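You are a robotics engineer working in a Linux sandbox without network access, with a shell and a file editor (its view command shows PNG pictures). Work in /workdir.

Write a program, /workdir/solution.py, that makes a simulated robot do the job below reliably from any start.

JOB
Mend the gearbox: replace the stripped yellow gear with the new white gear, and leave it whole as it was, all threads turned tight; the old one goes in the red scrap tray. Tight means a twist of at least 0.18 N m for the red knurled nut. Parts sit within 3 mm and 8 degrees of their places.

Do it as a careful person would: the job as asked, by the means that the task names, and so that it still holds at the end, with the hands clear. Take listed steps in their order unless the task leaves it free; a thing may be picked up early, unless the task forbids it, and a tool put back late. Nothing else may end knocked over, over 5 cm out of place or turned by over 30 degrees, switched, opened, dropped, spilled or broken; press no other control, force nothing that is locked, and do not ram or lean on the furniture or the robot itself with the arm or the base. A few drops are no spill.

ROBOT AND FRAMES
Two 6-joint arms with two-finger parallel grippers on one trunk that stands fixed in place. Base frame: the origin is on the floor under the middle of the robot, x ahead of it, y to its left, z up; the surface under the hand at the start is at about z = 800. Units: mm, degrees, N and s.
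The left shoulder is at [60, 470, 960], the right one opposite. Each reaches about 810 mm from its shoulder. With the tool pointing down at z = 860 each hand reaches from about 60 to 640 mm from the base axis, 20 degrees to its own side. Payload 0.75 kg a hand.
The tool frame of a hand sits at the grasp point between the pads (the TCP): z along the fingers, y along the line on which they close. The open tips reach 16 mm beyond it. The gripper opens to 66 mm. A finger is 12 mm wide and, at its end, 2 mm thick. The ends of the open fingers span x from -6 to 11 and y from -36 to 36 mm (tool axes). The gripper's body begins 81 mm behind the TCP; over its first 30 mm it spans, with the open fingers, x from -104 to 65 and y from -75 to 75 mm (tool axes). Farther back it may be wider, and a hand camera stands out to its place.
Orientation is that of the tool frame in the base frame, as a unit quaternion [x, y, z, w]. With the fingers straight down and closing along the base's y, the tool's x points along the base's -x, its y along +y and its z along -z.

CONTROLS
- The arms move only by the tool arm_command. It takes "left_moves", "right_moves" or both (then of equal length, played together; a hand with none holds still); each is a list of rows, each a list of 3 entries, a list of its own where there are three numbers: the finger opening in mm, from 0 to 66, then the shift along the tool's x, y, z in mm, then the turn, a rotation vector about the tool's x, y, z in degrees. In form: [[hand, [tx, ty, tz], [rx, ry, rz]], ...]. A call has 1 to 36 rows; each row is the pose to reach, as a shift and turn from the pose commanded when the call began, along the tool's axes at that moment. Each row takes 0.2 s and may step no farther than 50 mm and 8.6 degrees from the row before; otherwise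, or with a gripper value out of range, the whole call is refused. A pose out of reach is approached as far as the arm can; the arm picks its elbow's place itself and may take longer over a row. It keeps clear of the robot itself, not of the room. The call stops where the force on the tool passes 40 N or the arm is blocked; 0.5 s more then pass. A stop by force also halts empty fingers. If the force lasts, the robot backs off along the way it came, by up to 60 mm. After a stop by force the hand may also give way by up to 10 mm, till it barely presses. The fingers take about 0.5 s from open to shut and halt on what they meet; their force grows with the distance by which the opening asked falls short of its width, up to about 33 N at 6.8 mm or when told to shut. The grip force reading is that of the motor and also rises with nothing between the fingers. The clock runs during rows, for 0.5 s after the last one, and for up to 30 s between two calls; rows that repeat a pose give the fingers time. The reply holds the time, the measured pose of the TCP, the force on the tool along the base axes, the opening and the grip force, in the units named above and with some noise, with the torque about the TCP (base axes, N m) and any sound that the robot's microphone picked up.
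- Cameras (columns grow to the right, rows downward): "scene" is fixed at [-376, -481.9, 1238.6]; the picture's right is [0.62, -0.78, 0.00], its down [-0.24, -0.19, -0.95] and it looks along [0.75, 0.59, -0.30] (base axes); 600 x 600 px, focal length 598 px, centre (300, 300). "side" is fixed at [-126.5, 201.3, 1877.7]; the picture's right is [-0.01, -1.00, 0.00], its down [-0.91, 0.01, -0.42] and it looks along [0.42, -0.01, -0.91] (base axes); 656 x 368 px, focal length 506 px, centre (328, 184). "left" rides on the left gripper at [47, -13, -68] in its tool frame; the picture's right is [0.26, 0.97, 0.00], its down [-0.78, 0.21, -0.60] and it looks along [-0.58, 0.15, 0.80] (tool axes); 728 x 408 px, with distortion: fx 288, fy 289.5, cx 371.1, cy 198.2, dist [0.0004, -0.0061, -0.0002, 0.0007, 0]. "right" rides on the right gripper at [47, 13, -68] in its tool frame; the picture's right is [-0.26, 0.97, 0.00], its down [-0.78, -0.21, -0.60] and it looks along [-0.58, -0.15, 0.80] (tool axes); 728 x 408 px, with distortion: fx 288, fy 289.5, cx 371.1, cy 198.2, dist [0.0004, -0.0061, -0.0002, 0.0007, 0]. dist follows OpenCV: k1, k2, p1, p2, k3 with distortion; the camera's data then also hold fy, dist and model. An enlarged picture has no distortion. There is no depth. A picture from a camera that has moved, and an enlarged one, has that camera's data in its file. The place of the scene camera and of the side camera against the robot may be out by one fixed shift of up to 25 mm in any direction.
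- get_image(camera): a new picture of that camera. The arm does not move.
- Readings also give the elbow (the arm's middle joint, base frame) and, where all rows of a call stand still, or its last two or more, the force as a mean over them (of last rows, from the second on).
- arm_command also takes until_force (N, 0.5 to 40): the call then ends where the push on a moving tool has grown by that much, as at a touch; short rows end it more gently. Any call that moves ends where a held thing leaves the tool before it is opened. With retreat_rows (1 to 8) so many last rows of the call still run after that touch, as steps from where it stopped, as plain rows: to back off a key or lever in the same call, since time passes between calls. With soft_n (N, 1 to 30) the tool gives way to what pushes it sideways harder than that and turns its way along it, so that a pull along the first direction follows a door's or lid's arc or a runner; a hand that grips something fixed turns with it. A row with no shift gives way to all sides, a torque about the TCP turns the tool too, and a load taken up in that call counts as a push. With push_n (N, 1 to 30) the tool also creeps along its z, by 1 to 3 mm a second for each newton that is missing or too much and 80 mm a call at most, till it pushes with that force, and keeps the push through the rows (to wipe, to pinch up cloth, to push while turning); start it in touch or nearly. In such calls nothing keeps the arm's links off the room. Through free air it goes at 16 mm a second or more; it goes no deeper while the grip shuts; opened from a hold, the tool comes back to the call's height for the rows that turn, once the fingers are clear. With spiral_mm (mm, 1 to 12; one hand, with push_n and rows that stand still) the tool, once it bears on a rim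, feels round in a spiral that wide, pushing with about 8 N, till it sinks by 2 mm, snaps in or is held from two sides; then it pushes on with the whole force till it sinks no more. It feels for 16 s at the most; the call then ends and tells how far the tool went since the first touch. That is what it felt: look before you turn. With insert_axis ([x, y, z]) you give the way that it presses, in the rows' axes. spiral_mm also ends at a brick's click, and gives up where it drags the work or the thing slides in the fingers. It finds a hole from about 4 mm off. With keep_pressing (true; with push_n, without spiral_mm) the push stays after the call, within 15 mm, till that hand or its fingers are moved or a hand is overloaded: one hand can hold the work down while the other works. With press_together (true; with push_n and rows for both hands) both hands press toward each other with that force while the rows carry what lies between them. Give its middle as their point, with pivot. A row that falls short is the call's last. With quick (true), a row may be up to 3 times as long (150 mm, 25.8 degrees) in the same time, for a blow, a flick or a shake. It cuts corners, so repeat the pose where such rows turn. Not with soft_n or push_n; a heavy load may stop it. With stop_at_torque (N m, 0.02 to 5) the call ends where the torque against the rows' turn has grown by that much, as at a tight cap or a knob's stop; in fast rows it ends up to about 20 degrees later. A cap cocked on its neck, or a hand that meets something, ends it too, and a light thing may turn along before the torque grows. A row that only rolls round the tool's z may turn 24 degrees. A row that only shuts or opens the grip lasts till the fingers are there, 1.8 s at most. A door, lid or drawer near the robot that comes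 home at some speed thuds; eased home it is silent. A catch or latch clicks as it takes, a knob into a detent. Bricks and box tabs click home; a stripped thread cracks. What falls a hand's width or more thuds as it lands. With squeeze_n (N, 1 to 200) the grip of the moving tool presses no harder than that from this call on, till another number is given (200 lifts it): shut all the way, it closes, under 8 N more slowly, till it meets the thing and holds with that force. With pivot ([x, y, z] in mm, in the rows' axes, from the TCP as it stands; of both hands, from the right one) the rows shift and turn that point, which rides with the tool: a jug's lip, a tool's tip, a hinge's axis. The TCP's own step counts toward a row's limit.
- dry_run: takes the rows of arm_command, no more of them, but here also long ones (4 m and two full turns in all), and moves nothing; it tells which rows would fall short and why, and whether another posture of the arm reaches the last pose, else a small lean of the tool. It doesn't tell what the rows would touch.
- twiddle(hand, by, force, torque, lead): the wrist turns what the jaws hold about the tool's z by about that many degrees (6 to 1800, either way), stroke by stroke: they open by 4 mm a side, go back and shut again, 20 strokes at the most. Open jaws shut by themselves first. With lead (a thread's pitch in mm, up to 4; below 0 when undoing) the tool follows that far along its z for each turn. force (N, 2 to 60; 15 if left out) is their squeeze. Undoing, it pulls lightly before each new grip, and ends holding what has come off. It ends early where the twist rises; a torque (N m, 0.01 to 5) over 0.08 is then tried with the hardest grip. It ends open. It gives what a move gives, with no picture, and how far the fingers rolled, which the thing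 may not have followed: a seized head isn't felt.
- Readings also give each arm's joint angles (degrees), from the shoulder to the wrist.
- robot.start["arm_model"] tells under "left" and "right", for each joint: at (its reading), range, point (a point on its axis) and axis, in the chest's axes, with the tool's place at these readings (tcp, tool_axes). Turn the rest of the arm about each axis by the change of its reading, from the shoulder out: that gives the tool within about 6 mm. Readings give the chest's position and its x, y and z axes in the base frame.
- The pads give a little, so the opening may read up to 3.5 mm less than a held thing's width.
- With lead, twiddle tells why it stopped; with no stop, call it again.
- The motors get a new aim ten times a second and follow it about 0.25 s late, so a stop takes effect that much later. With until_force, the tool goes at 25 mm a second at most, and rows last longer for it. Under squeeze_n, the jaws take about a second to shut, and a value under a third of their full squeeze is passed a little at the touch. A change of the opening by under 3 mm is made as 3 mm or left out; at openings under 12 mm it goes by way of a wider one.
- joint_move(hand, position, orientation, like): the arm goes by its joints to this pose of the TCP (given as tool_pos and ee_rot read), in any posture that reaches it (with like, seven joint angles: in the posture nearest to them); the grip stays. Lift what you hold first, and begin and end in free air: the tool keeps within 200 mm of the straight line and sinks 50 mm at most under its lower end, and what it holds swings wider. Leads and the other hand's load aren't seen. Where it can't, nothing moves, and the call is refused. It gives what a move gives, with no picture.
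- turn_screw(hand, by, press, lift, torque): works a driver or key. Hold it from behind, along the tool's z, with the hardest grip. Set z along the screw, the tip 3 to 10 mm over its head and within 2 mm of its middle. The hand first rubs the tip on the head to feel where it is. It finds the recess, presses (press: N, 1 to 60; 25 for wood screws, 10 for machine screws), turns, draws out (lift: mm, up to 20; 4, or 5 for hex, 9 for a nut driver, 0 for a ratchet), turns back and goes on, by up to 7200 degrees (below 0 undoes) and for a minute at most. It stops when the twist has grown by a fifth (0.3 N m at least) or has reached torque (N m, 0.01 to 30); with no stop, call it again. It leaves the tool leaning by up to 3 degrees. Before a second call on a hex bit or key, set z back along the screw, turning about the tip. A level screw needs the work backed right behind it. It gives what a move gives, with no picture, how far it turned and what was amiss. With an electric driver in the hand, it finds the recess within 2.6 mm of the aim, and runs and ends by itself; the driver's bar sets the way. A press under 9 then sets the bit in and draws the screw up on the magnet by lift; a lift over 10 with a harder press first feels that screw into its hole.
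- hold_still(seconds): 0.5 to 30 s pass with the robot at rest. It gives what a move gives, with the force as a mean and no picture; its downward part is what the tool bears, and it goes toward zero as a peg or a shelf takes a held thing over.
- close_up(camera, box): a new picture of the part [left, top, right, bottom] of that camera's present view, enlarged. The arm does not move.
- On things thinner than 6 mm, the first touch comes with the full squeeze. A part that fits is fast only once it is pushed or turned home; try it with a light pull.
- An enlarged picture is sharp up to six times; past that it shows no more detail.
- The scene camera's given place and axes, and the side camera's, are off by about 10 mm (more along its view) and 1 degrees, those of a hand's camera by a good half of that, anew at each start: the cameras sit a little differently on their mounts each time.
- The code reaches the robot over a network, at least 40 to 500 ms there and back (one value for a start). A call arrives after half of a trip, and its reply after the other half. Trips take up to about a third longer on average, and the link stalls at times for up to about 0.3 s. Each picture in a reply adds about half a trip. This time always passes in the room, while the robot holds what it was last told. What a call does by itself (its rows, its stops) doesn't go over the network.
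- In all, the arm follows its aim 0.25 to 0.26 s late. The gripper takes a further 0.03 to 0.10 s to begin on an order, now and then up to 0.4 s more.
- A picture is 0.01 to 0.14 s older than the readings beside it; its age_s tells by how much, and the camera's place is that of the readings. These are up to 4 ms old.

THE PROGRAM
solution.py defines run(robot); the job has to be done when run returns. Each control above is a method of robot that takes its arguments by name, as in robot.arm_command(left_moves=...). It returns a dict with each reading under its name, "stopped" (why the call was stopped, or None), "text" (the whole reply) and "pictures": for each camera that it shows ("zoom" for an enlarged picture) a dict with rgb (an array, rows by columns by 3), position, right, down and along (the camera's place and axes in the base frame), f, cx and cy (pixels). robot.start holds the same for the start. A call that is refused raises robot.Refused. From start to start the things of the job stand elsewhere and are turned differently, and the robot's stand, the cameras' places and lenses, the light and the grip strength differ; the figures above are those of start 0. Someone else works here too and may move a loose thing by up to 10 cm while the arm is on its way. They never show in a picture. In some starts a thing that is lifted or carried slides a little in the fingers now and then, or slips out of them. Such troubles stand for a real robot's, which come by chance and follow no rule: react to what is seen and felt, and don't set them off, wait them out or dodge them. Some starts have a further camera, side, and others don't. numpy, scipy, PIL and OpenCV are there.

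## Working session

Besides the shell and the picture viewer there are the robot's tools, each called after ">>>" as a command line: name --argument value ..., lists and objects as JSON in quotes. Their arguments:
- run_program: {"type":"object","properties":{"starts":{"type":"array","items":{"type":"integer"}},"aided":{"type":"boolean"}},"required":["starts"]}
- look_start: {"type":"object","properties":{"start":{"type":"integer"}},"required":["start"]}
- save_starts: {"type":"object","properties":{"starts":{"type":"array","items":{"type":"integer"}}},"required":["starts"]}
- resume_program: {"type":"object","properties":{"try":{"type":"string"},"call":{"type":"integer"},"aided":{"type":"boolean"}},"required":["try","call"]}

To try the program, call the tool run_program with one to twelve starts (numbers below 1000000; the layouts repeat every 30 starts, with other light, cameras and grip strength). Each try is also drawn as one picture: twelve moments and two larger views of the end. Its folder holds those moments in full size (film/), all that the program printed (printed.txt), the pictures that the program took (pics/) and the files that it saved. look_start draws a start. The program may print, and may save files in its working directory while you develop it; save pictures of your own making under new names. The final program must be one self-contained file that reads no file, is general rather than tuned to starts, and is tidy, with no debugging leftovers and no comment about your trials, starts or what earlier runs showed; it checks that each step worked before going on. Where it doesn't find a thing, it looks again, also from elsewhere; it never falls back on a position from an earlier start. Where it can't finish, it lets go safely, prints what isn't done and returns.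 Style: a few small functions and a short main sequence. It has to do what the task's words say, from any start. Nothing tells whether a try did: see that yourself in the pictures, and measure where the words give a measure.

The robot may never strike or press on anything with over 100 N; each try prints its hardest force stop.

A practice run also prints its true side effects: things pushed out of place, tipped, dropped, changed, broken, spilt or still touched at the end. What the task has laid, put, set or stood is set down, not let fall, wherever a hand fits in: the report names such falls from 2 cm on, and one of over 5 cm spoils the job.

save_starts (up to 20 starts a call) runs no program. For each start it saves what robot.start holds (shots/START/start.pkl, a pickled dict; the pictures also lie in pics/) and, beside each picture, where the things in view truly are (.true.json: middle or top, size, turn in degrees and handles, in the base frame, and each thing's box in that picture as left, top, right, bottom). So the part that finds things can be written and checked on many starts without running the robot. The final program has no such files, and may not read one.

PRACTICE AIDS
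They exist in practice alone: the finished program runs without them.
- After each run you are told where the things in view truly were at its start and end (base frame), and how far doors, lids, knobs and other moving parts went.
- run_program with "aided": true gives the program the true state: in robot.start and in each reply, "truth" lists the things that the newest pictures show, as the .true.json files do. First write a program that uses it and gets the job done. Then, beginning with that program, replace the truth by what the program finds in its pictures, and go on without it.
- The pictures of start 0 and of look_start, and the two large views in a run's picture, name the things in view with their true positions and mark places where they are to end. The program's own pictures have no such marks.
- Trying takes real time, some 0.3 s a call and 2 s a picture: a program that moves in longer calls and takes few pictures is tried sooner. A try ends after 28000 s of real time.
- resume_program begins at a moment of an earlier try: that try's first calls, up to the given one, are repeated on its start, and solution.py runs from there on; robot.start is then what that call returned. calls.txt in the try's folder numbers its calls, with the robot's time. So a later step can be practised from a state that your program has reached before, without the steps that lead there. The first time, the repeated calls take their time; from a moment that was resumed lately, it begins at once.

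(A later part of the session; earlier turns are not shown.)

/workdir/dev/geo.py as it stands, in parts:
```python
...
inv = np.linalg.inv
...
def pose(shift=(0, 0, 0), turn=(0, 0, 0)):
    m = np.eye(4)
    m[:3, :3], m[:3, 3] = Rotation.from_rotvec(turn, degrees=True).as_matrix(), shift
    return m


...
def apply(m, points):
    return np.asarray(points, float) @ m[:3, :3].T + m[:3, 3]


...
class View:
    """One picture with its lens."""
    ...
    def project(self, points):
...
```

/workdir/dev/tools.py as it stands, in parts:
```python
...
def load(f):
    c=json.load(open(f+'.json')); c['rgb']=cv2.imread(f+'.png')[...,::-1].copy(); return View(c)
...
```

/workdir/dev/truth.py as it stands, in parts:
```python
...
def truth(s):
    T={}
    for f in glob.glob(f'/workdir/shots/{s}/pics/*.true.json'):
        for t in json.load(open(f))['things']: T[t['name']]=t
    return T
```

```bash
cd /workdir && cat dev/arm.py dev/exp.py
```

```text
# ---------------------------------------------------------------- arms

JOINTS = [0, 1, 3, 4, 5, 6]
PLAY = np.array([0.3, 0.75, 0.6, 0.12, 0.27, 0.27])     # how far a joint's aim must lead it before it moves


def gap_between(a, b):
    """Shift and turn (base axes) that take pose a to pose b."""
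    return np.r_[b[:3, 3] - a[:3, 3], turn_of(b @ inv(a))]


class Chain:
    """An arm's kinematics."""

    def __init__(self, model, chest):
        self.home = np.array(model['at'])[JOINTS]
        self.axes = unit(np.array(model['axis'])[JOINTS])
        self.points = np.array(model['point'])[JOINTS] + chest
        self.tool = from_axes(model['tool_axes'], np.add(model['tcp'], chest))

    def forward(self, q):
        m, axes, points = np.eye(4), [], []
        for axis, point, angle in zip(self.axes, self.points, q - self.home):
            axes.append(m[:3, :3] @ axis)
            points.append(apply(m, point))
            turn = pose(turn=axis * angle)
            turn[:3, 3] = point - turn[:3, :3] @ point
            m = m @ turn
        m = m @ self.tool
        return m, np.c_[np.radians(np.cross(axes, m[:3, 3] - np.array(points))), axes].T

    def inverse(self, goal, q):
        q = np.array(q, float)
        for _ in range(30):
            m, slope = self.forward(q)
            step = np.linalg.solve(slope.T @ slope + 1e-3 * np.eye(6), slope.T @ gap_between(m, goal))
            q += step / max(1, np.abs(step).max() / 15)
            q[2] = max(q[2], 6)
            if np.abs(step).max() < 1e-3:
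                break
        return q


class Arm:
    """One arm. Its joints have play and droop; its wrist leans against what the motors read."""

    def __init__(self, robot, side):
        self.robot, self.side, self.opening = robot, side, 66.0
        self.chain = Chain(robot.start['arm_model'][side], robot.start['chest position'])
        self.shoulder = self.chain.points[0]
        self.lean, self.droop, self.trust = np.zeros(3), np.zeros(6), 0.0
        self.note(robot.start)
        self.aim = self.q.copy()

    def note(self, reply):
        self.reply, self.width = reply, reply[self.side + '_grip_width']
        turn = Rotation.from_quat(reply[self.side + '_ee_rot']).as_rotvec(degrees=True)
        self.read = pose(reply[self.side + '_tool_pos'], turn)
        q = np.array(reply[self.side + '_joint angles'])[JOINTS]
        m, slope = self.chain.forward(q)
        w = 1 / np.repeat([0.1, 0.05], 3) ** 2
        self.q = q + np.linalg.solve(slope.T * w @ slope + np.eye(6) / 0.04 ** 2,
                                     slope.T * w @ gap_between(m, self.read))

    def heading(self, m):
        """The arm's own axes (out, across, up) when its hand is at m."""
        x, y, _ = m[:3, 3] - self.shoulder
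        return flat(0, 0, 0, np.degrees(np.arctan2(y, x)))[:3, :3]

    def leaned(self, m, sign):
        return pose(m[:3, 3]) @ pose(turn=sign * self.heading(m) @ self.lean) @ pose(turn=turn_of(m))

    @property
    def tool(self):
        return self.leaned(self.read, 1)

    def command(self, rows, **options):
        self.note(self.robot.arm_command(**{self.side + '_moves': rows}, **options))
        return self.reply['stopped']

    def resync(self):
        """After a call that shifted the aim by itself."""
        self.aim, self.trust = self.q + self.droop, 0.0

    def send(self, aims, **options):
        for k in range(0, len(aims), 36):
            start = inv(self.chain.forward(self.aim)[0])
            rows = [start @ self.chain.forward(q)[0] for q in aims[k:k + 36]]
            self.aim = aims[k:k + 36][-1]
            if self.command([[self.opening, m[:3, 3].tolist(), turn_of(m).tolist()] for m in rows], **options):
                self.resync()
                return False
        return True

    def path_to(self, goal, step):
        """Joint angles along the straight way to a pose; the roll goes round the side that its joint allows."""
        goal, start = self.leaned(goal, -1), self.chain.forward(self.q)[0]
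        end = self.chain.inverse(goal, self.q)
        roll = wrap(end[5]) - self.q[5]
        way = gap_between(start, goal @ flat(0, 0, 0, -roll))
        n = int(max(1, norm(way[:3]) / step, (norm(way[3:]) + abs(roll)) / 6.5) + 1)
        path = [self.q]
        for k in np.arange(1, n + 1) / n:
            m = pose(start[:3, 3] + k * way[:3], k * way[3:]) @ pose(turn=turn_of(start)) @ flat(0, 0, 0, k * roll)
            path.append(self.chain.inverse(m, path[-1]))

    def move(self, goal, step=25.0, free=True, **options):
        path = self.path_to(goal, step)
        way = np.diff(path, axis=0)
        lead = PLAY * np.clip(way * len(way) / 0.06, -1, 1)
        aims = [path[0] + lead[0], *(path[1:] + lead), *[path[-1] + lead[-1]] * 2, path[-1]]
        done = self.send([q + self.droop for q in aims], **options)
        if done and free:
            self.trust = min(self.trust * np.exp(-np.abs(path[-1] - path[0])[:3].max() / 15) + 1, 3)
            self.droop += (np.abs(self.q - path[0]) > 0.05) * (path[-1] - self.q) / (self.trust + 0.25)
        return done

    def settle(self, goal, within=1.0, tries=5):
        for _ in range(tries):
            self.move(goal, 8)
            if norm(gap_between(self.tool, goal)[:3] * [1, 1, 0.6]) < within:
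                break

    def grip(self, opening, **options):
        self.opening = opening
        self.command([[opening, [0, 0, 0], [0, 0, 0]]] * 2, **options)

    def roll(self, angle, step=20.0, **options):
        n = int(np.ceil(abs(angle) / step))
        self.aim = self.aim + [0, 0, 0, 0, 0, angle]
        return self.command([[self.opening, [0, 0, 0], [0, 0, angle * k / n]] for k in range(1, n + 1)], **options)
import pickle
np.set_printoptions(suppress=True,precision=2,linewidth=200)
DOWN=pose(turn=(0,180,0))
def upright(x,y,z,yaw): return flat(x,y,z,yaw)@DOWN
def up(d): return pose((0,0,d))
def calib(a):
    v=View(a.robot.start['pictures'][a.side]); M=inv(v.place)@a.read; F=finger_shape(66)
    best=max((fit([v],F,m,spread=(8,.3)) for m in search(v,F,[M],grid((14,1.4),(10,1.4),(16,2)))),key=lambda f:f[1])
    a.eye=inv(best[0])
def pic(a):
    r=a.robot.get_image(camera=a.side); a.last=r; v=View(r['pictures'][a.side]); v.at=a.tool@a.eye; v.width=a.width; v.eye=a.eye; return v
def zoom(a,v,pts,pad=15):
    px=v.project(apply(inv(v.at),pts)); lo=px.min(0)-pad; hi=px.max(0)+pad
    box=np.r_[lo.clip(0,v.size-20),hi.clip(20,v.size)]
    return View(a.robot.close_up(camera=a.side,box=[int(b) for b in box])['pictures']['zoom'])
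def fing(a): return [(finger_bulk(a.width),inv(a.eye),1.5)]
def T(r,name):
    t=[t for t in r['truth'] if name in t['name']]
    return t[0] if t else None
def TT(a,*names): return [(t['centre'],t['yaw'],t['tilt']) if t else None for t in (T(a.last,n) for n in names)]
def find(a,v,S,guess,half=16,yaws=(-3,0,3),others=(),z=None,spread=(10,4)):
    M=inv(v.at)@guess; oth=fing(a)+[(s,inv(v.at)@m,1) for s,m in others]
    sh=grid((half,max(1,half/8)),(half,max(1,half/8)),(6,3))@M[:3,:3].T
    c=search(v,S,[M@flat(0,0,0,y) for y in yaws],sh,oth,keep=6,slack=2)
    M,s=max((fit([v]+([z] if z else []),S,m,oth,spread=spread,reaches=(6,4,3,2,1.5)) for m in c),key=lambda f:f[1])
    return v.at@M,s
def level(a,v,H,gain=1):
    t=np.degrees(np.cross(H[:3,2],[0,0,1]))*gain; M=inv(v.at)@H
    a.lean=a.lean+a.heading(a.read).T@t; H=a.tool@a.eye@M
    return flat(*H[:3,3],yaw_of(H))
def box(a,H,fitted,half=4,gain=.5,others=()):
    v=pic(a); H1,s=find(a,v,gearbox_shape(fitted),H,half,others=others); H2=level(a,v,H1,gain)
    print('  box',H2[:3,3],'%.2f'%yaw_of(H2),'tilt %.2f share %.2f'%(tilt_of(H1),s)); KEEP.append((v,H1,None)); return H2
KEEP=[]
SH={'nut':(NUT,14,np.arange(0,15,3)),'bar':(BAR,80,(-2,0,2)),'blue':(HUB_GEAR,23,(0,2.5,5,7.5)),'yellow':(GEAR,23,np.arange(0,30,2.5)),'white':(GEAR,23,np.arange(0,30,2.5))}
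def part(a,name,P,half=4,others=()):
    S,r,yaws=SH[name]; v=pic(a); z=zoom(a,v,apply(P,S.edges[:,:3]),25) if name!='bar' else None
    P1,s=find(a,v,S,P,half,yaws,others,z); KEEP.append((v,P1,z))
    print('  part',name,(inv(P)@P1)[:3,3],'tilt %.1f share %.2f'%(tilt_of(P1),s),TT(a,name if name!='bar' else 'bridge','housing')); return P1
def FM(a): return np.r_[a.reply[a.side+'_wrist_force'],a.reply[a.side+'_moment'][2]]
def take(a,name,P,grasp,w,lift):
    a.opening=w; a.move(up(35)@P@grasp); a.settle(up(22)@P@grasp,1.5); a.move(P@grasp,6); print(' take',name,gap_between(a.tool,P@grasp))
    a.grip(0); held=inv(a.tool)@P; w0=a.width; a.move(up(lift)@a.tool,5); print('  lifted',w0,a.width,FM(a),a.reply['stopped'])
    return inv(a.tool)@part(a,name,a.tool@held,3)
def put(a,name,held,P,w,z=940):
    g=P@inv(held); h=a.tool; a.move(up(max(0,z-h[2,3]))@h); a.move(up(z-g[2,3])@g); a.move(up(15)@g); a.move(up(-4)@g,4,free=False); print(' put',name,gap_between(a.tool,g),FM(a),a.reply['stopped'])
    a.grip(w); P=a.tool@held; a.move(up(35)@a.tool,10); P=part(a,name,flat(*P[:3,3],yaw_of(P))); a.move(up(z-a.tool[2,3])@a.tool); return flat(*P[:3,3],yaw_of(P))
MOVES=[]
_mv=Arm.move
def _move(self,goal,step=25.,free=True,**o):
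    q0=self.q.copy(); d=self.droop.copy(); p=self.path_to(goal,step); r=_mv(self,goal,step,free,**o)
    MOVES.append((self.side,q0,p[-2],p[-1],self.q.copy(),d,len(p),free,gap_between(self.tool,goal))); return r
Arm.move=_move
def slip_on(a,name,held,H,F,x,tip,seat,sink):
    S=SH[name][0] if name in('bar','nut') else GEAR_BULK
    def goal(z,off=(0,0)): return H@pose((x+off[0],off[1],z))@flat(0,0,0,0 if name=='bar' else yaw_of(inv(H)@a.tool@held))@inv(held)
    rel=lambda:(inv(H)@a.tool@held)[:3,3]-[x,0,0]
    a.move(up(max(0,940-a.tool[2,3]))@a.tool); a.move(goal(115)); held=inv(a.tool)@part(a,name,a.tool@held,2); H=box(a,H,F,others=[(S,a.tool@held)])
    a.settle(goal(tip+4),1.2,3); bias=np.zeros(2); print('  hover',rel())
    for k in range(8):
        a.move(goal(tip-sink-2,bias),1.5,free=False); r=rel(); print('  try',k,r,'yaw %.2f'%yaw_of(inv(H)@a.tool@held),FM(a))
        if r[2]<tip-sink: break
        bias-=.5*r[:2]
    if name=='bar':
        for k in range(8):
            a.move(goal(74,rel()[:2]*.5),2,free=False); r=rel(); print('  try2',k,r,'yaw %.2f'%yaw_of(inv(H)@a.tool@held),FM(a))
            if r[2]<78: break
    a.move(goal(seat-3,rel()[:2]*.5),4,free=False); print(' seated',rel(),FM(a)); pic(a); print(TT(a,name if name!='bar' else 'bridge','housing'))
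    return H,held
def run(robot):
    t=T(robot.start,'housing'); x,y,_=t['centre']; yaw=t['yaw']; side='right'
    a=Arm(robot,side); b=Arm(robot,'left'); calib(a)
    b.move(upright(230,360,1130,0))
    H=flat(x,y,809,yaw); G=flat(0,0,0,180)@DOWN; F=['black','yellow','blue','bar','nut']
    a.opening=50; LOOK=up(135)@G@pose((15,0,0))
    a.move(H@LOOK); H=box(a,H,F,16,1); a.move(H@up(120)@G); H=box(a,H,F)
    a.opening=38; a.settle(H@up(100.5)@G)
    for k in range(9):
        a.roll(140-a.q[5],23); a.grip(0); a.roll(-280,23); a.grip(38)
    print(a.q)
    a.roll(-27-a.q[5]); a.grip(0); a.move(up(30)@a.tool,5); held=inv(a.tool)@part(a,'nut',a.tool@DOWN@up(-14),3); F.remove('nut')
    N=put(a,'nut',held,flat(330,-360,800,yaw_of(a.tool@held)),45)
    a.move(H@LOOK); H=box(a,H,F)
    held=take(a,'bar',H@SEATS['bar'],up(17)@G,40,30); F.remove('bar')
    B=put(a,'bar',held,flat(430,-420,800,-90),45)
    a.move(H@LOOK); H=box(a,H,F)
    held=take(a,'blue',H@SEATS['blue'],up(16.5)@G,58,45); F.remove('blue')
    U=put(a,'blue',held,flat(330,-450,800,yaw_of(a.tool@held)),58)
    a.move(H@LOOK); H=box(a,H,F)
    held=take(a,'yellow',H@SEATS['yellow'],up(16.5)@G,58,65); F.remove('yellow')
    print('=====')
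    H,_=slip_on(a,'yellow',held,H,F,0,90,44,2); a.grip(58); a.move(up(940-a.tool[2,3])@a.tool,8); F.append('yellow')
    def fetch(name,P,z,w):
        a.opening=w; g=up(z)@G; a.move(up(940-(P@g)[2,3])@P@g); a.move(up(40)@P@g); P=part(a,name,P,6); P=flat(*P[:3,3],yaw_of(P) if name=='bar' else yaw_of(a.tool@inv(g)))
        return take(a,name,P,g,w,20)
    held=fetch('blue',flat(*U[:3,3],yaw),16.5,58)
    H,_=slip_on(a,'blue',held,H,F,30,80.5,53,2); a.grip(58); a.move(up(940-a.tool[2,3])@a.tool,8); F.append('blue')
    held=fetch('bar',B,17,40)
    H,_=slip_on(a,'bar',held,H,F,0,90,72,2); a.grip(45); a.move(up(940-a.tool[2,3])@a.tool,8); F.append('bar')
    held=fetch('nut',flat(*N[:3,3],yaw-110),19.5,42)
    H,held=slip_on(a,'nut',held,H,F,0,90,88,1)
    tight=False
    for k in range(12):
        st=a.roll(140-a.q[5],10 if k<7 else 4 if 0 else 10,stop_at_torque=.12); 
        f=FM(a); N=part(a,'nut',a.tool@held,3); print(k,(inv(H)@N)[:3,3],(inv(H)@a.tool)[:3,3],a.q[5],f,st)
        if st: a.resync(); break
        a.grip(38); a.roll(-280,23); a.settle(flat(*H[:3,3])@up((inv(H)@N)[2,3]+19)@flat(0,0,0,yaw_of(a.tool@DOWN))@DOWN,1.5,2); a.grip(0); held=inv(a.tool)@N
    for k in range(14):
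        a.roll(2); pic(a); print('t',k,'%.1f'%a.q[5],FM(a),TT(a,'nut','housing'),a.reply['text'].split('1.0]]')[-1][:100].strip())
    pickle.dump(MOVES,open('moves.pkl','wb'))
    a.grip(45); a.move(up(940-a.tool[2,3])@a.tool,8)
```

```bash
cd /workdir && cat dev/tools.py dev/mont.py dev/truth.py dev/lay.py dev/a3.py; python3 dev/lay.py; python3 - <<'E'
import pickle
s=pickle.load(open('shots/0/start.pkl','rb'))
print(s.keys())
print(s['arm_model'])
print({k:(v if k!='rgb' else v.shape) for k,v in s['pictures']['left'].items()})
E
```

```text
import sys,json,pickle,glob,os
sys.path.insert(0,'/workdir/dev')
from geo import *
from mont import mont
from scipy.optimize import least_squares
np.set_printoptions(suppress=True,linewidth=200,precision=2)
def load(f):
    c=json.load(open(f+'.json')); c['rgb']=cv2.imread(f+'.png')[...,::-1].copy(); return View(c)
def draw(view,items,others=(),s=2):
    im=cv2.resize(view.rgb[...,::-1],None,fx=s,fy=s,interpolation=cv2.INTER_CUBIC)
    for k,(shape,place) in enumerate(items):
        oth=list(others)+[(a,b,0) for j,(a,b) in enumerate(items) if j!=k]
        p,t,_=visible_edges(view,shape,place,oth)
        if len(p)==0: continue
        px,n=image_normals(view,place,p,t); g,st=match_edges(view,px,n,1.5)
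        for u,gg,ss in zip(px,g,st):
            ok=abs(gg)<1 and ss>.065
            cv2.circle(im,tuple(np.round(((u+.5)*s-.5)*8).astype(int).tolist()),8,(0,255,0) if ok else (255,0,255),-1,cv2.LINE_AA,3)
    return im
def bundle(groups,make,par,free,reaches=(4,3,2,2,1.5,1.5),others=lambda i,M:()):
    """groups: list of [views, place]; make(par)->Shape; refines places and free params"""
    par=dict(par)
    for reach in reaches:
        S=make(par); S1=[make({**par,k:par[k]+.01}) for k in free]
        for s in S1: assert len(s.edges)==len(S.edges)
        rows=[];gaps=[];ws=[]
        for i,(views,M) in enumerate(groups):
            eye=inv(M)[:3,3]
            for v in views:
                p,t,keep=visible_edges(v,S,M,others(i,M))
                if len(p)<5: continue
                px,n=image_normals(v,M,p,t); g,st=match_edges(v,px,n,reach)
                J=np.zeros((len(p),len(groups)*6+len(free)))
                for j,d in enumerate(np.eye(6)*.01): J[:,i*6+j]=np.sum((v.project(apply(M@pose(d[:3],d[3:]),p))-px)*n,1)/.01
                for j,s in enumerate(S1): J[:,len(groups)*6+j]=np.sum((v.project(apply(M,s.outline(eye)[0][keep]))-px)*n,1)/.01
                rows.append(J);gaps.append(g);ws.append(st/(st+.15))
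        J=np.vstack(rows);g=np.concatenate(gaps);w0=np.concatenate(ws);x=np.zeros(J.shape[1])
        for sc in np.geomspace(reach,reach/3,6):
            w=w0/(1+((g-J@x)/sc)**2)**2
            A=J.T*w@J+np.eye(len(x))*.5; x=np.linalg.solve(A,J.T*w@g)
        for i,gr in enumerate(groups): gr[1]=gr[1]@pose(x[i*6:i*6+3],x[i*6+3:i*6+6])
        for j,k in enumerate(free): par[k]+=x[len(groups)*6+j]
    sd=np.sqrt(np.diag(inv(A)))[len(groups)*6:]*.5
    print(' '.join('%s=%.2f(%.2f)'%(k,par[k],s) for k,s in zip(free,sd)),'inl %.2f'%np.mean(abs(g-J@x)<1))
    return par
def kept(run):
    def mk(d):
        if not d: return None
        v=View.__new__(View); v.__dict__=d; v.smooth=cv2.GaussianBlur(np.sqrt(v.rgb.astype(np.float32)+8),(0,0),.8); return v
    return [(mk(a),m,mk(z)) for a,m,z in pickle.load(open(glob.glob(f'/workdir/runs/{run}*/keep.pkl')[0],'rb'))]
import sys,cv2,numpy as np,os
def mont(fs,cols,out='/workdir/view/a.png',w=728):
    ims=[]
    for f in fs:
        i=cv2.imread(f) if isinstance(f,str) else f
        i=cv2.resize(i,(w,int(w*408/728)) if i.shape[1]!=i.shape[0] else (w,w),interpolation=cv2.INTER_AREA if i.shape[1]>w else cv2.INTER_CUBIC)
        if isinstance(f,str): cv2.putText(i,os.path.basename(f)[:-4],(5,16),0,.5,(255,0,255),1)
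        ims.append(i)
    h=max(i.shape[0] for i in ims)
    ims=[np.pad(i,((0,h-i.shape[0]),(0,0),(0,0))) for i in ims]
    while len(ims)%cols: ims.append(ims[0]*0)
    cv2.imwrite(out,np.vstack([np.hstack(ims[k:k+cols]) for k in range(0,len(ims),cols)]))
if __name__=='__main__':
    mont(sys.argv[3:],int(sys.argv[1]),w=int(sys.argv[2]))
import json,glob
def truth(s):
    T={}
    for f in glob.glob(f'/workdir/shots/{s}/pics/*.true.json'):
        for t in json.load(open(f))['things']: T[t['name']]=t
    return T
from tools import *
from truth import truth
ims=[]
for s in range(30):
    T=truth(s); im=np.full((170,300,3),255,np.uint8)
    P=lambda p:np.int32([150-np.array(p)[...,1]*.3,170-(np.array(p)[...,0]-130)*.3]).T
    def rect(n,a,b,c):
        if n in T:
            t=T[n]; cv2.fillPoly(im,[P(apply(flat(*t['centre'],t['yaw']),[(a,b,0),(-a,b,0),(-a,-b,0),(a,-b,0)]))],c)
    rect('plywood work board',300,100,(170,210,235)); rect('gearbox housing',85,40,(160,120,60)); rect('red scrap tray',50,55,(60,60,220))
    for n,t in T.items():
        if not any(k in n for k in ('gear ','board','tray','scrap','bar','nut','housing',' gear')): cv2.circle(im,tuple(P(t['centre']).tolist()),int(max(t.get('size',[9])[:2])*.15),(150,150,150),1)
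    cv2.circle(im,tuple(P(T['white gear']['centre']).tolist()),7,(0,0,0),2)
    for k in (1,-1): cv2.circle(im,tuple(P((60,470*k)).tolist()),int(570*.3),(0,160,0),1)
    cv2.putText(im,str(s),(2,14),0,.5,(0,0,0),1); ims.append(im)
cv2.imwrite('/workdir/view/a.png',np.vstack([np.hstack(ims[k:k+5]) for k in range(0,30,5)]))
import pickle,sys,glob,numpy as np
np.set_printoptions(suppress=True,precision=2,linewidth=200)
for f in sorted(sum([glob.glob(f'/workdir/runs/{r}*/moves.pkl') for r in sys.argv[1:]],[])):
  for side in ('left','right'):
    M=[m for m in pickle.load(open(f,'rb')) if m[7] and m[0]==side]
    if len(M)<15: continue
    q0,p2,p1,q,d=(np.array([m[k] for m in M]) for k in range(1,6)); E=np.array([m[8] for m in M]); n=np.array([m[6] for m in M])
    sg=np.clip((p1-p2)*(n[:,None]-1)/.06,-1,1); e=q-p1; small=np.abs(p1-q0)[:,:3].max(1)<8
    print(f[14:28],side,len(M),small.sum(),'rms',np.sqrt((E[small]**2).mean(0)),'big',np.sqrt((E[~small]**2).mean(0)))
    print('   over',np.array([np.polyfit(sg[:,j],e[:,j],1)[0] for j in range(6)]),'rms',e[small].std(0),'droop',d.mean(0),d.std(0))
dict_keys(['stopped', 'text', 't', 'left_tool_pos', 'left_ee_rot', 'left_wrist_force', 'left_moment', 'left_grip_width', 'left_gripper_force', 'left_joint angles', 'left_elbow', 'right_tool_pos', 'right_ee_rot', 'right_wrist_force', 'right_moment', 'right_grip_width', 'right_gripper_force', 'right_joint angles', 'right_elbow', 'chest position', 'chest axes', 'pictures', 'arm_model'])
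{'left': {'at': [51.95, 16.97, 0.01, 72.71, 0.03, 91.54, 51.63], 'range': [[-175.0, 175.0], [-104.0, 70.0], [0.0, 0.0], [2.0, 178.0], [-175.0, 175.0], [-105.0, 126.0], [-175.0, 175.0]], 'point': [[60.0, 470.0, -48.1], [60.0, 470.0, 0.0], [60.0, 470.0, 0.0], [149.1, 356.2, 269.6], [272.3, 198.7, 270.7], [334.0, 119.9, 271.3], [332.5, 121.7, 166.5]], 'axis': [[0.0, 0.0, -1.0], [0.7875, 0.6163, 0.0], [0.0, 0.0, 0.0], [0.7875, 0.6163, 0.0], [-0.6163, 0.7875, -0.0056], [0.7875, 0.6163, -0.0006], [0.0136, -0.0165, 0.9998]], 'slides': [False, False, False, False, False, False, False], 'tcp': [331.3, 123.2, 71.6], 'tool_axes': [[-0.9999, 0.0048, 0.0129], [0.005, 0.9999, 0.0164], [-0.0128, 0.0164, -0.9998]]}, 'right': {'at': [50.45, 8.82, 0.0, 79.73, 0.1, 92.57, 50.18], 'range': [[-175.0, 175.0], [-104.0, 70.0], [0.0, 0.0], [2.0, 178.0], [-175.0, 175.0], [-105.0, 126.0], [-175.0, 175.0]], 'point': [[60.0, -470.0, -48.0], [60.0, -470.0, 0.0], [60.0, -470.0, 0.0], [126.7, -389.2, 287.3], [254.0, -235.0, 292.4], [317.7, -157.9, 294.9], [316.3, -159.4, 190.2]], 'axis': [[0.0, 0.0, 1.0], [-0.7711, 0.6367, 0.0], [0.0, 0.0, 0.0], [-0.7711, 0.6367, 0.0], [0.6365, 0.7708, 0.0254], [-0.7711, 0.6367, 0.0017], [-0.0136, -0.0139, -0.9998]], 'slides': [False, False, False, False, False, False, False], 'tcp': [315.1, -160.7, 95.2], 'tool_axes': [[-0.9999, -0.0039, 0.0129], [-0.0041, 0.9999, -0.0138], [-0.0128, -0.0139, -0.9998]]}}
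{'position': array([ 284.5,  110.2, 1098.8]), 'right': array([-0.2517,  0.9676,  0.0203]), 'down': array([0.7853, 0.1919, 0.5887]), 'along': array([ 0.5656,  0.1642, -0.8081]), 'f': 288.0, 'cx': 371.1, 'cy': 198.2, 'fy': 289.5, 'dist': array([ 0.0004, -0.0061, -0.0002,  0.0007,  0.    ]), 'model': 'radial', 'age_s': 0.025, 'rgb': (408, 728, 3)}
```

View /workdir/start0/pics/000_side.png

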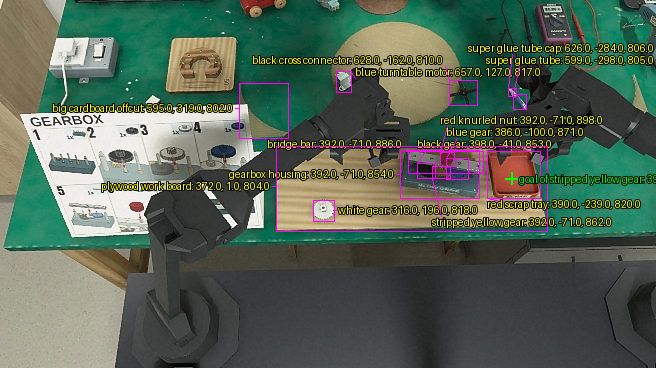

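View /workdir/start0/pics/000_right.png

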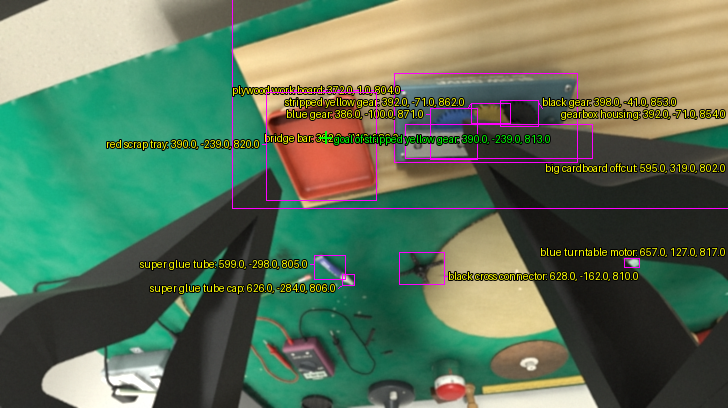

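View /workdir/view/a.png

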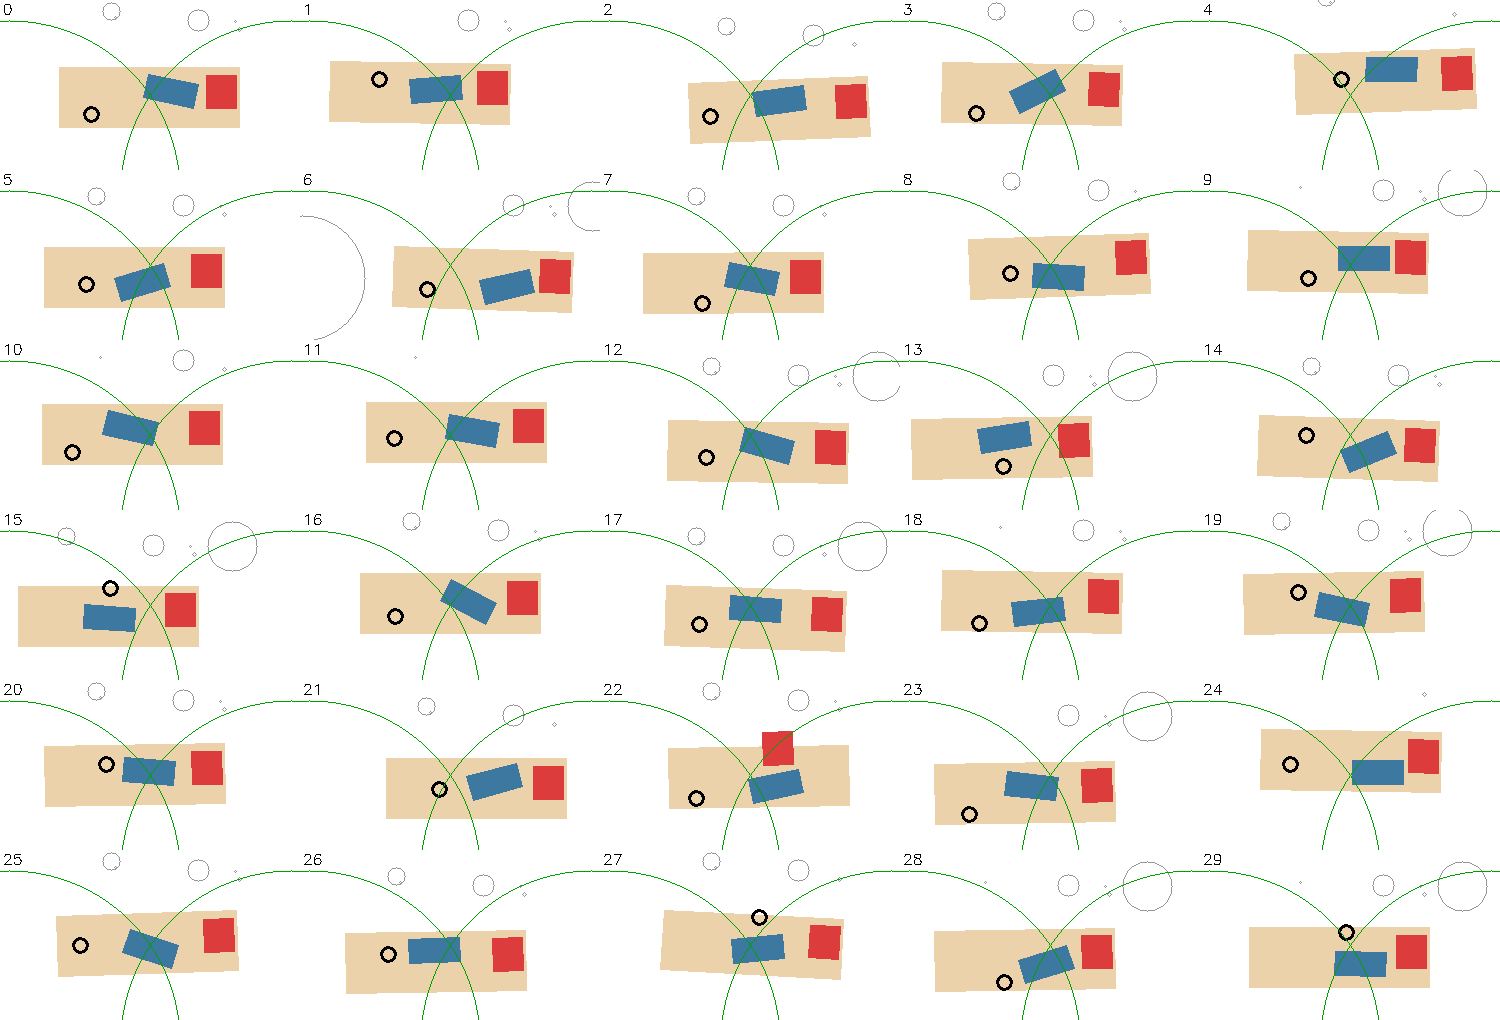

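```bash
cd /workdir && python3 - <<'E'
import sys; sys.path.insert(0,'dev')
from truth import truth
import numpy as np
for s in range(30):
    T=truth(s); f=lambda n:'%4d %4d %4d'%(*T[n]['centre'][:2],T[n]['yaw']) if n in T else '-'
    d=lambda n:'%3d/%3d'%tuple(np.hypot(T[n]['centre'][0]-60,T[n]['centre'][1]-470*k) for k in (1,-1))
    print(s,'B',f('plywood work board'),'| H',f('gearbox housing'),d('gearbox housing'),'| T',f('red scrap tray'),d('red scrap tray'),'| W',f('white gear'),d('white gear'))
E
cat shots/0/pics/000_side.true.json | python3 -c "import json,sys; d=json.load(sys.stdin); print([k for k in d]); [print(t) for t in d['things'][:4]]"
```

```text
0 B  372    1  -90 | H  392  -71 -102 634/519 | T  390 -239  -90 782/402 | W  316  196   83 374/713
1 B  387   99  -91 | H  398   47  -85 541/617 | T  403 -142  -91 701/474 | W  433  236    9 440/798
2 B  330  -97  -88 | H  361  -99  -82 643/477 | T  359 -337  -88 860/327 | W  309  131   42 420/650
3 B  382   61  -91 | H  393   42  -64 542/610 | T  398 -180  -91 732/445 | W  317  246 -169 340/760
4 B  426 -118  -88 | H  465 -139  -91 731/523 | T  452 -357  -88 915/407 | W  432   29  -15 576/622
5 B  339   51  -90 | H  321   26  -73 515/560 | T  359 -189  -90 723/410 | W  316  211   -4 364/727
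6 B  331 -110  -92 | H  307 -191  -77 705/372 | T  343 -350  -92 867/307 | W  299   76   95 460/596
7 B  320   54  -90 | H  333   -7 -101 549/537 | T  339 -186  -90 712/398 | W  252  159 -112 365/657
8 B  376  -31  -88 | H  341  -28  -93 571/523 | T  404 -271  -88 816/397 | W  352  131  -37 447/668
9 B  389   39  -91 | H  402  -45  -90 618/545 | T  405 -201  -91 754/437 | W  334  140 -152 428/668
10 B  383   57  -90 | H  402   65 -103 530/634 | T  404 -183  -90 738/448 | W  322  257   33 337/772
11 B  389  -21  -90 | H  393  -74 -100 637/517 | T  409 -261  -90 810/406 | W  369  185   43 420/724
12 B  323  -27  -91 | H  343  -57 -106 598/500 | T  339 -268  -91 788/344 | W  305  145   18 407/662
13 B  337  159  -89 | H  372  151  -81 446/694 | T  362  -80  -89 627/493 | W  275  154 -125 382/660
14 B  334    6  -92 | H  324  -61  -68 593/486 | T  346 -234  -92 759/370 | W  380  144  -21 456/692
15 B  342  140  -90 | H  336  135  -94 434/664 | T  362 -100  -90 645/477 | W  434  131  151 504/707
16 B  385    0  -90 | H  391  -62 -118 626/525 | T  405 -240  -90 789/414 | W  343  182  104 403/710
17 B  335  -18  -92 | H  366  -18  -94 576/545 | T  348 -258  -92 782/357 | W  316  169  -86 395/688
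18 B  391   61  -91 | H  358   38  -84 524/588 | T  409 -179  -91 736/454 | W  317  235  147 348/750
19 B  388   54  -89 | H  364   27 -102 537/582 | T  411 -185  -89 743/452 | W  422  171 -176 469/736
20 B  380   49  -89 | H  391    4  -95 571/578 | T  404 -190  -89 744/443 | W  415  146  -98 480/710
21 B  335  -89  -90 | H  357 -149  -75 686/437 | T  353 -329  -90 851/325 | W  331   35   46 512/573
22 B  374  -29  -89 | H  343  -88  -78 625/475 | T  469  -94   91 696/555 | W  302  179  -39 378/692
23 B  321   83  -89 | H  342   62  -96 495/602 | T  345 -157  -89 688/423 | W  249  270    1 275/763
24 B  428   -4  -91 | H  390  -93  -90 652/501 | T  442 -245  -91 810/443 | W  416  199 -178 447/757
25 B  384    9  -88 | H  367   -2 -108 563/559 | T  411 -230  -88 783/425 | W  380  232  -86 398/771
26 B  324   46  -89 | H  361   52  -88 515/602 | T  348 -194  -89 723/398 | W  347  204 -152 391/732
27 B  381   -8  -93 | H  366  -27  -84 583/538 | T  389 -248  -93 789/396 | W  472  -30 -152 647/602
28 B  330   83  -89 | H  315   12  -72 524/545 | T  356 -156  -89 692/431 | W  254  151 -121 373/650
29 B  338   34  -90 | H  317  -34  -92 565/506 | T  358 -206  -90 738/398 | W  423   11  -89 585/602
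['time_s', 'things']
{'name': 'gearbox housing', 'centre': [392.0, -71.0, 854.0], 'size': [170.0, 80.0, 90.0], 'yaw': -102.0, 'tilt': 0, 'foot_top_z': [809.0, 899.0], 'box': [400, 150, 479, 198]}
{'name': 'black gear', 'centre': [398.0, -41.0, 853.0], 'size': [45.0, 45.0, 18.0], 'yaw': -102.0, 'tilt': 0, 'foot_top_z': [844.0, 862.0], 'box': [417, 163, 435, 178]}
{'name': 'white gear', 'centre': [316.0, 196.0, 818.0], 'size': [45.0, 45.0, 18.0], 'yaw': 83.0, 'tilt': 0, 'foot_top_z': [809.0, 827.0], 'box': [313, 200, 334, 221]}
{'name': 'blue gear', 'centre': [386.0, -100.0, 871.0], 'size': [45.0, 45.0, 18.0], 'yaw': -102.0, 'tilt': 0, 'foot_top_z': [862.0, 880.0], 'box': [446, 158, 468, 179]}
```

```bash
cd /workdir && ls runs/016*/ runs/016*/film | head -50; tail -3 runs/016*/calls.txt | cut -c1-200; python3 - <<'E'
import sys; sys.path.insert(0,'dev')
from tools import *
ims=[]
for s,cam in ((0,'scene'),(5,'scene'),(0,'side'),(9,'scene')):
    st=pickle.load(open(f'shots/{s}/start.pkl','rb'))
    if cam not in st['pictures']: continue
    v=View(st['pictures'][cam]); side='right'
    T=pose(st[side+'_tool_pos'],Rotation.from_quat(st[side+'_ee_rot']).as_rotvec(degrees=True))
    c=v.project(apply(inv(v.place)@T,[0,0,-70])); k=5; r=70
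    M=np.float32([[k,0,-(c[0]-r)*k],[0,k,-(c[1]-r)*k]])
    im=cv2.warpAffine((np.sqrt(v.rgb/255.)*255).astype(np.uint8)[...,::-1],M,(2*r*k,2*r*k),flags=cv2.INTER_CUBIC)
    for z in (-81,-111):
        p=v.project(apply(inv(v.place)@T,[(-104,-75,z),(65,-75,z),(65,75,z),(-104,75,z)]))
        cv2.polylines(im,[np.int32((p-c+r)*k)],True,(0,0,255),1)
    ims.append(im)
cv2.imwrite('view/a.png',np.vstack([np.hstack(ims[:2]),np.hstack(ims[2:4])]))
E
```

```text
runs/016_start0/:
calls.txt
film
film.png
moves.pkl
pics
printed.txt
solution.py

runs/016_start0/film:
00_0s.png
01_26s.png
02_53s.png
03_85s.png
04_111s.png
05_145s.png
06_182s.png
07_230s.png
08_288s.png
09_377s.png
10_474s.png
11_574s.png
302 570.0 s get_image
303 571.4 s arm_command
304 573.8 s arm_command
```

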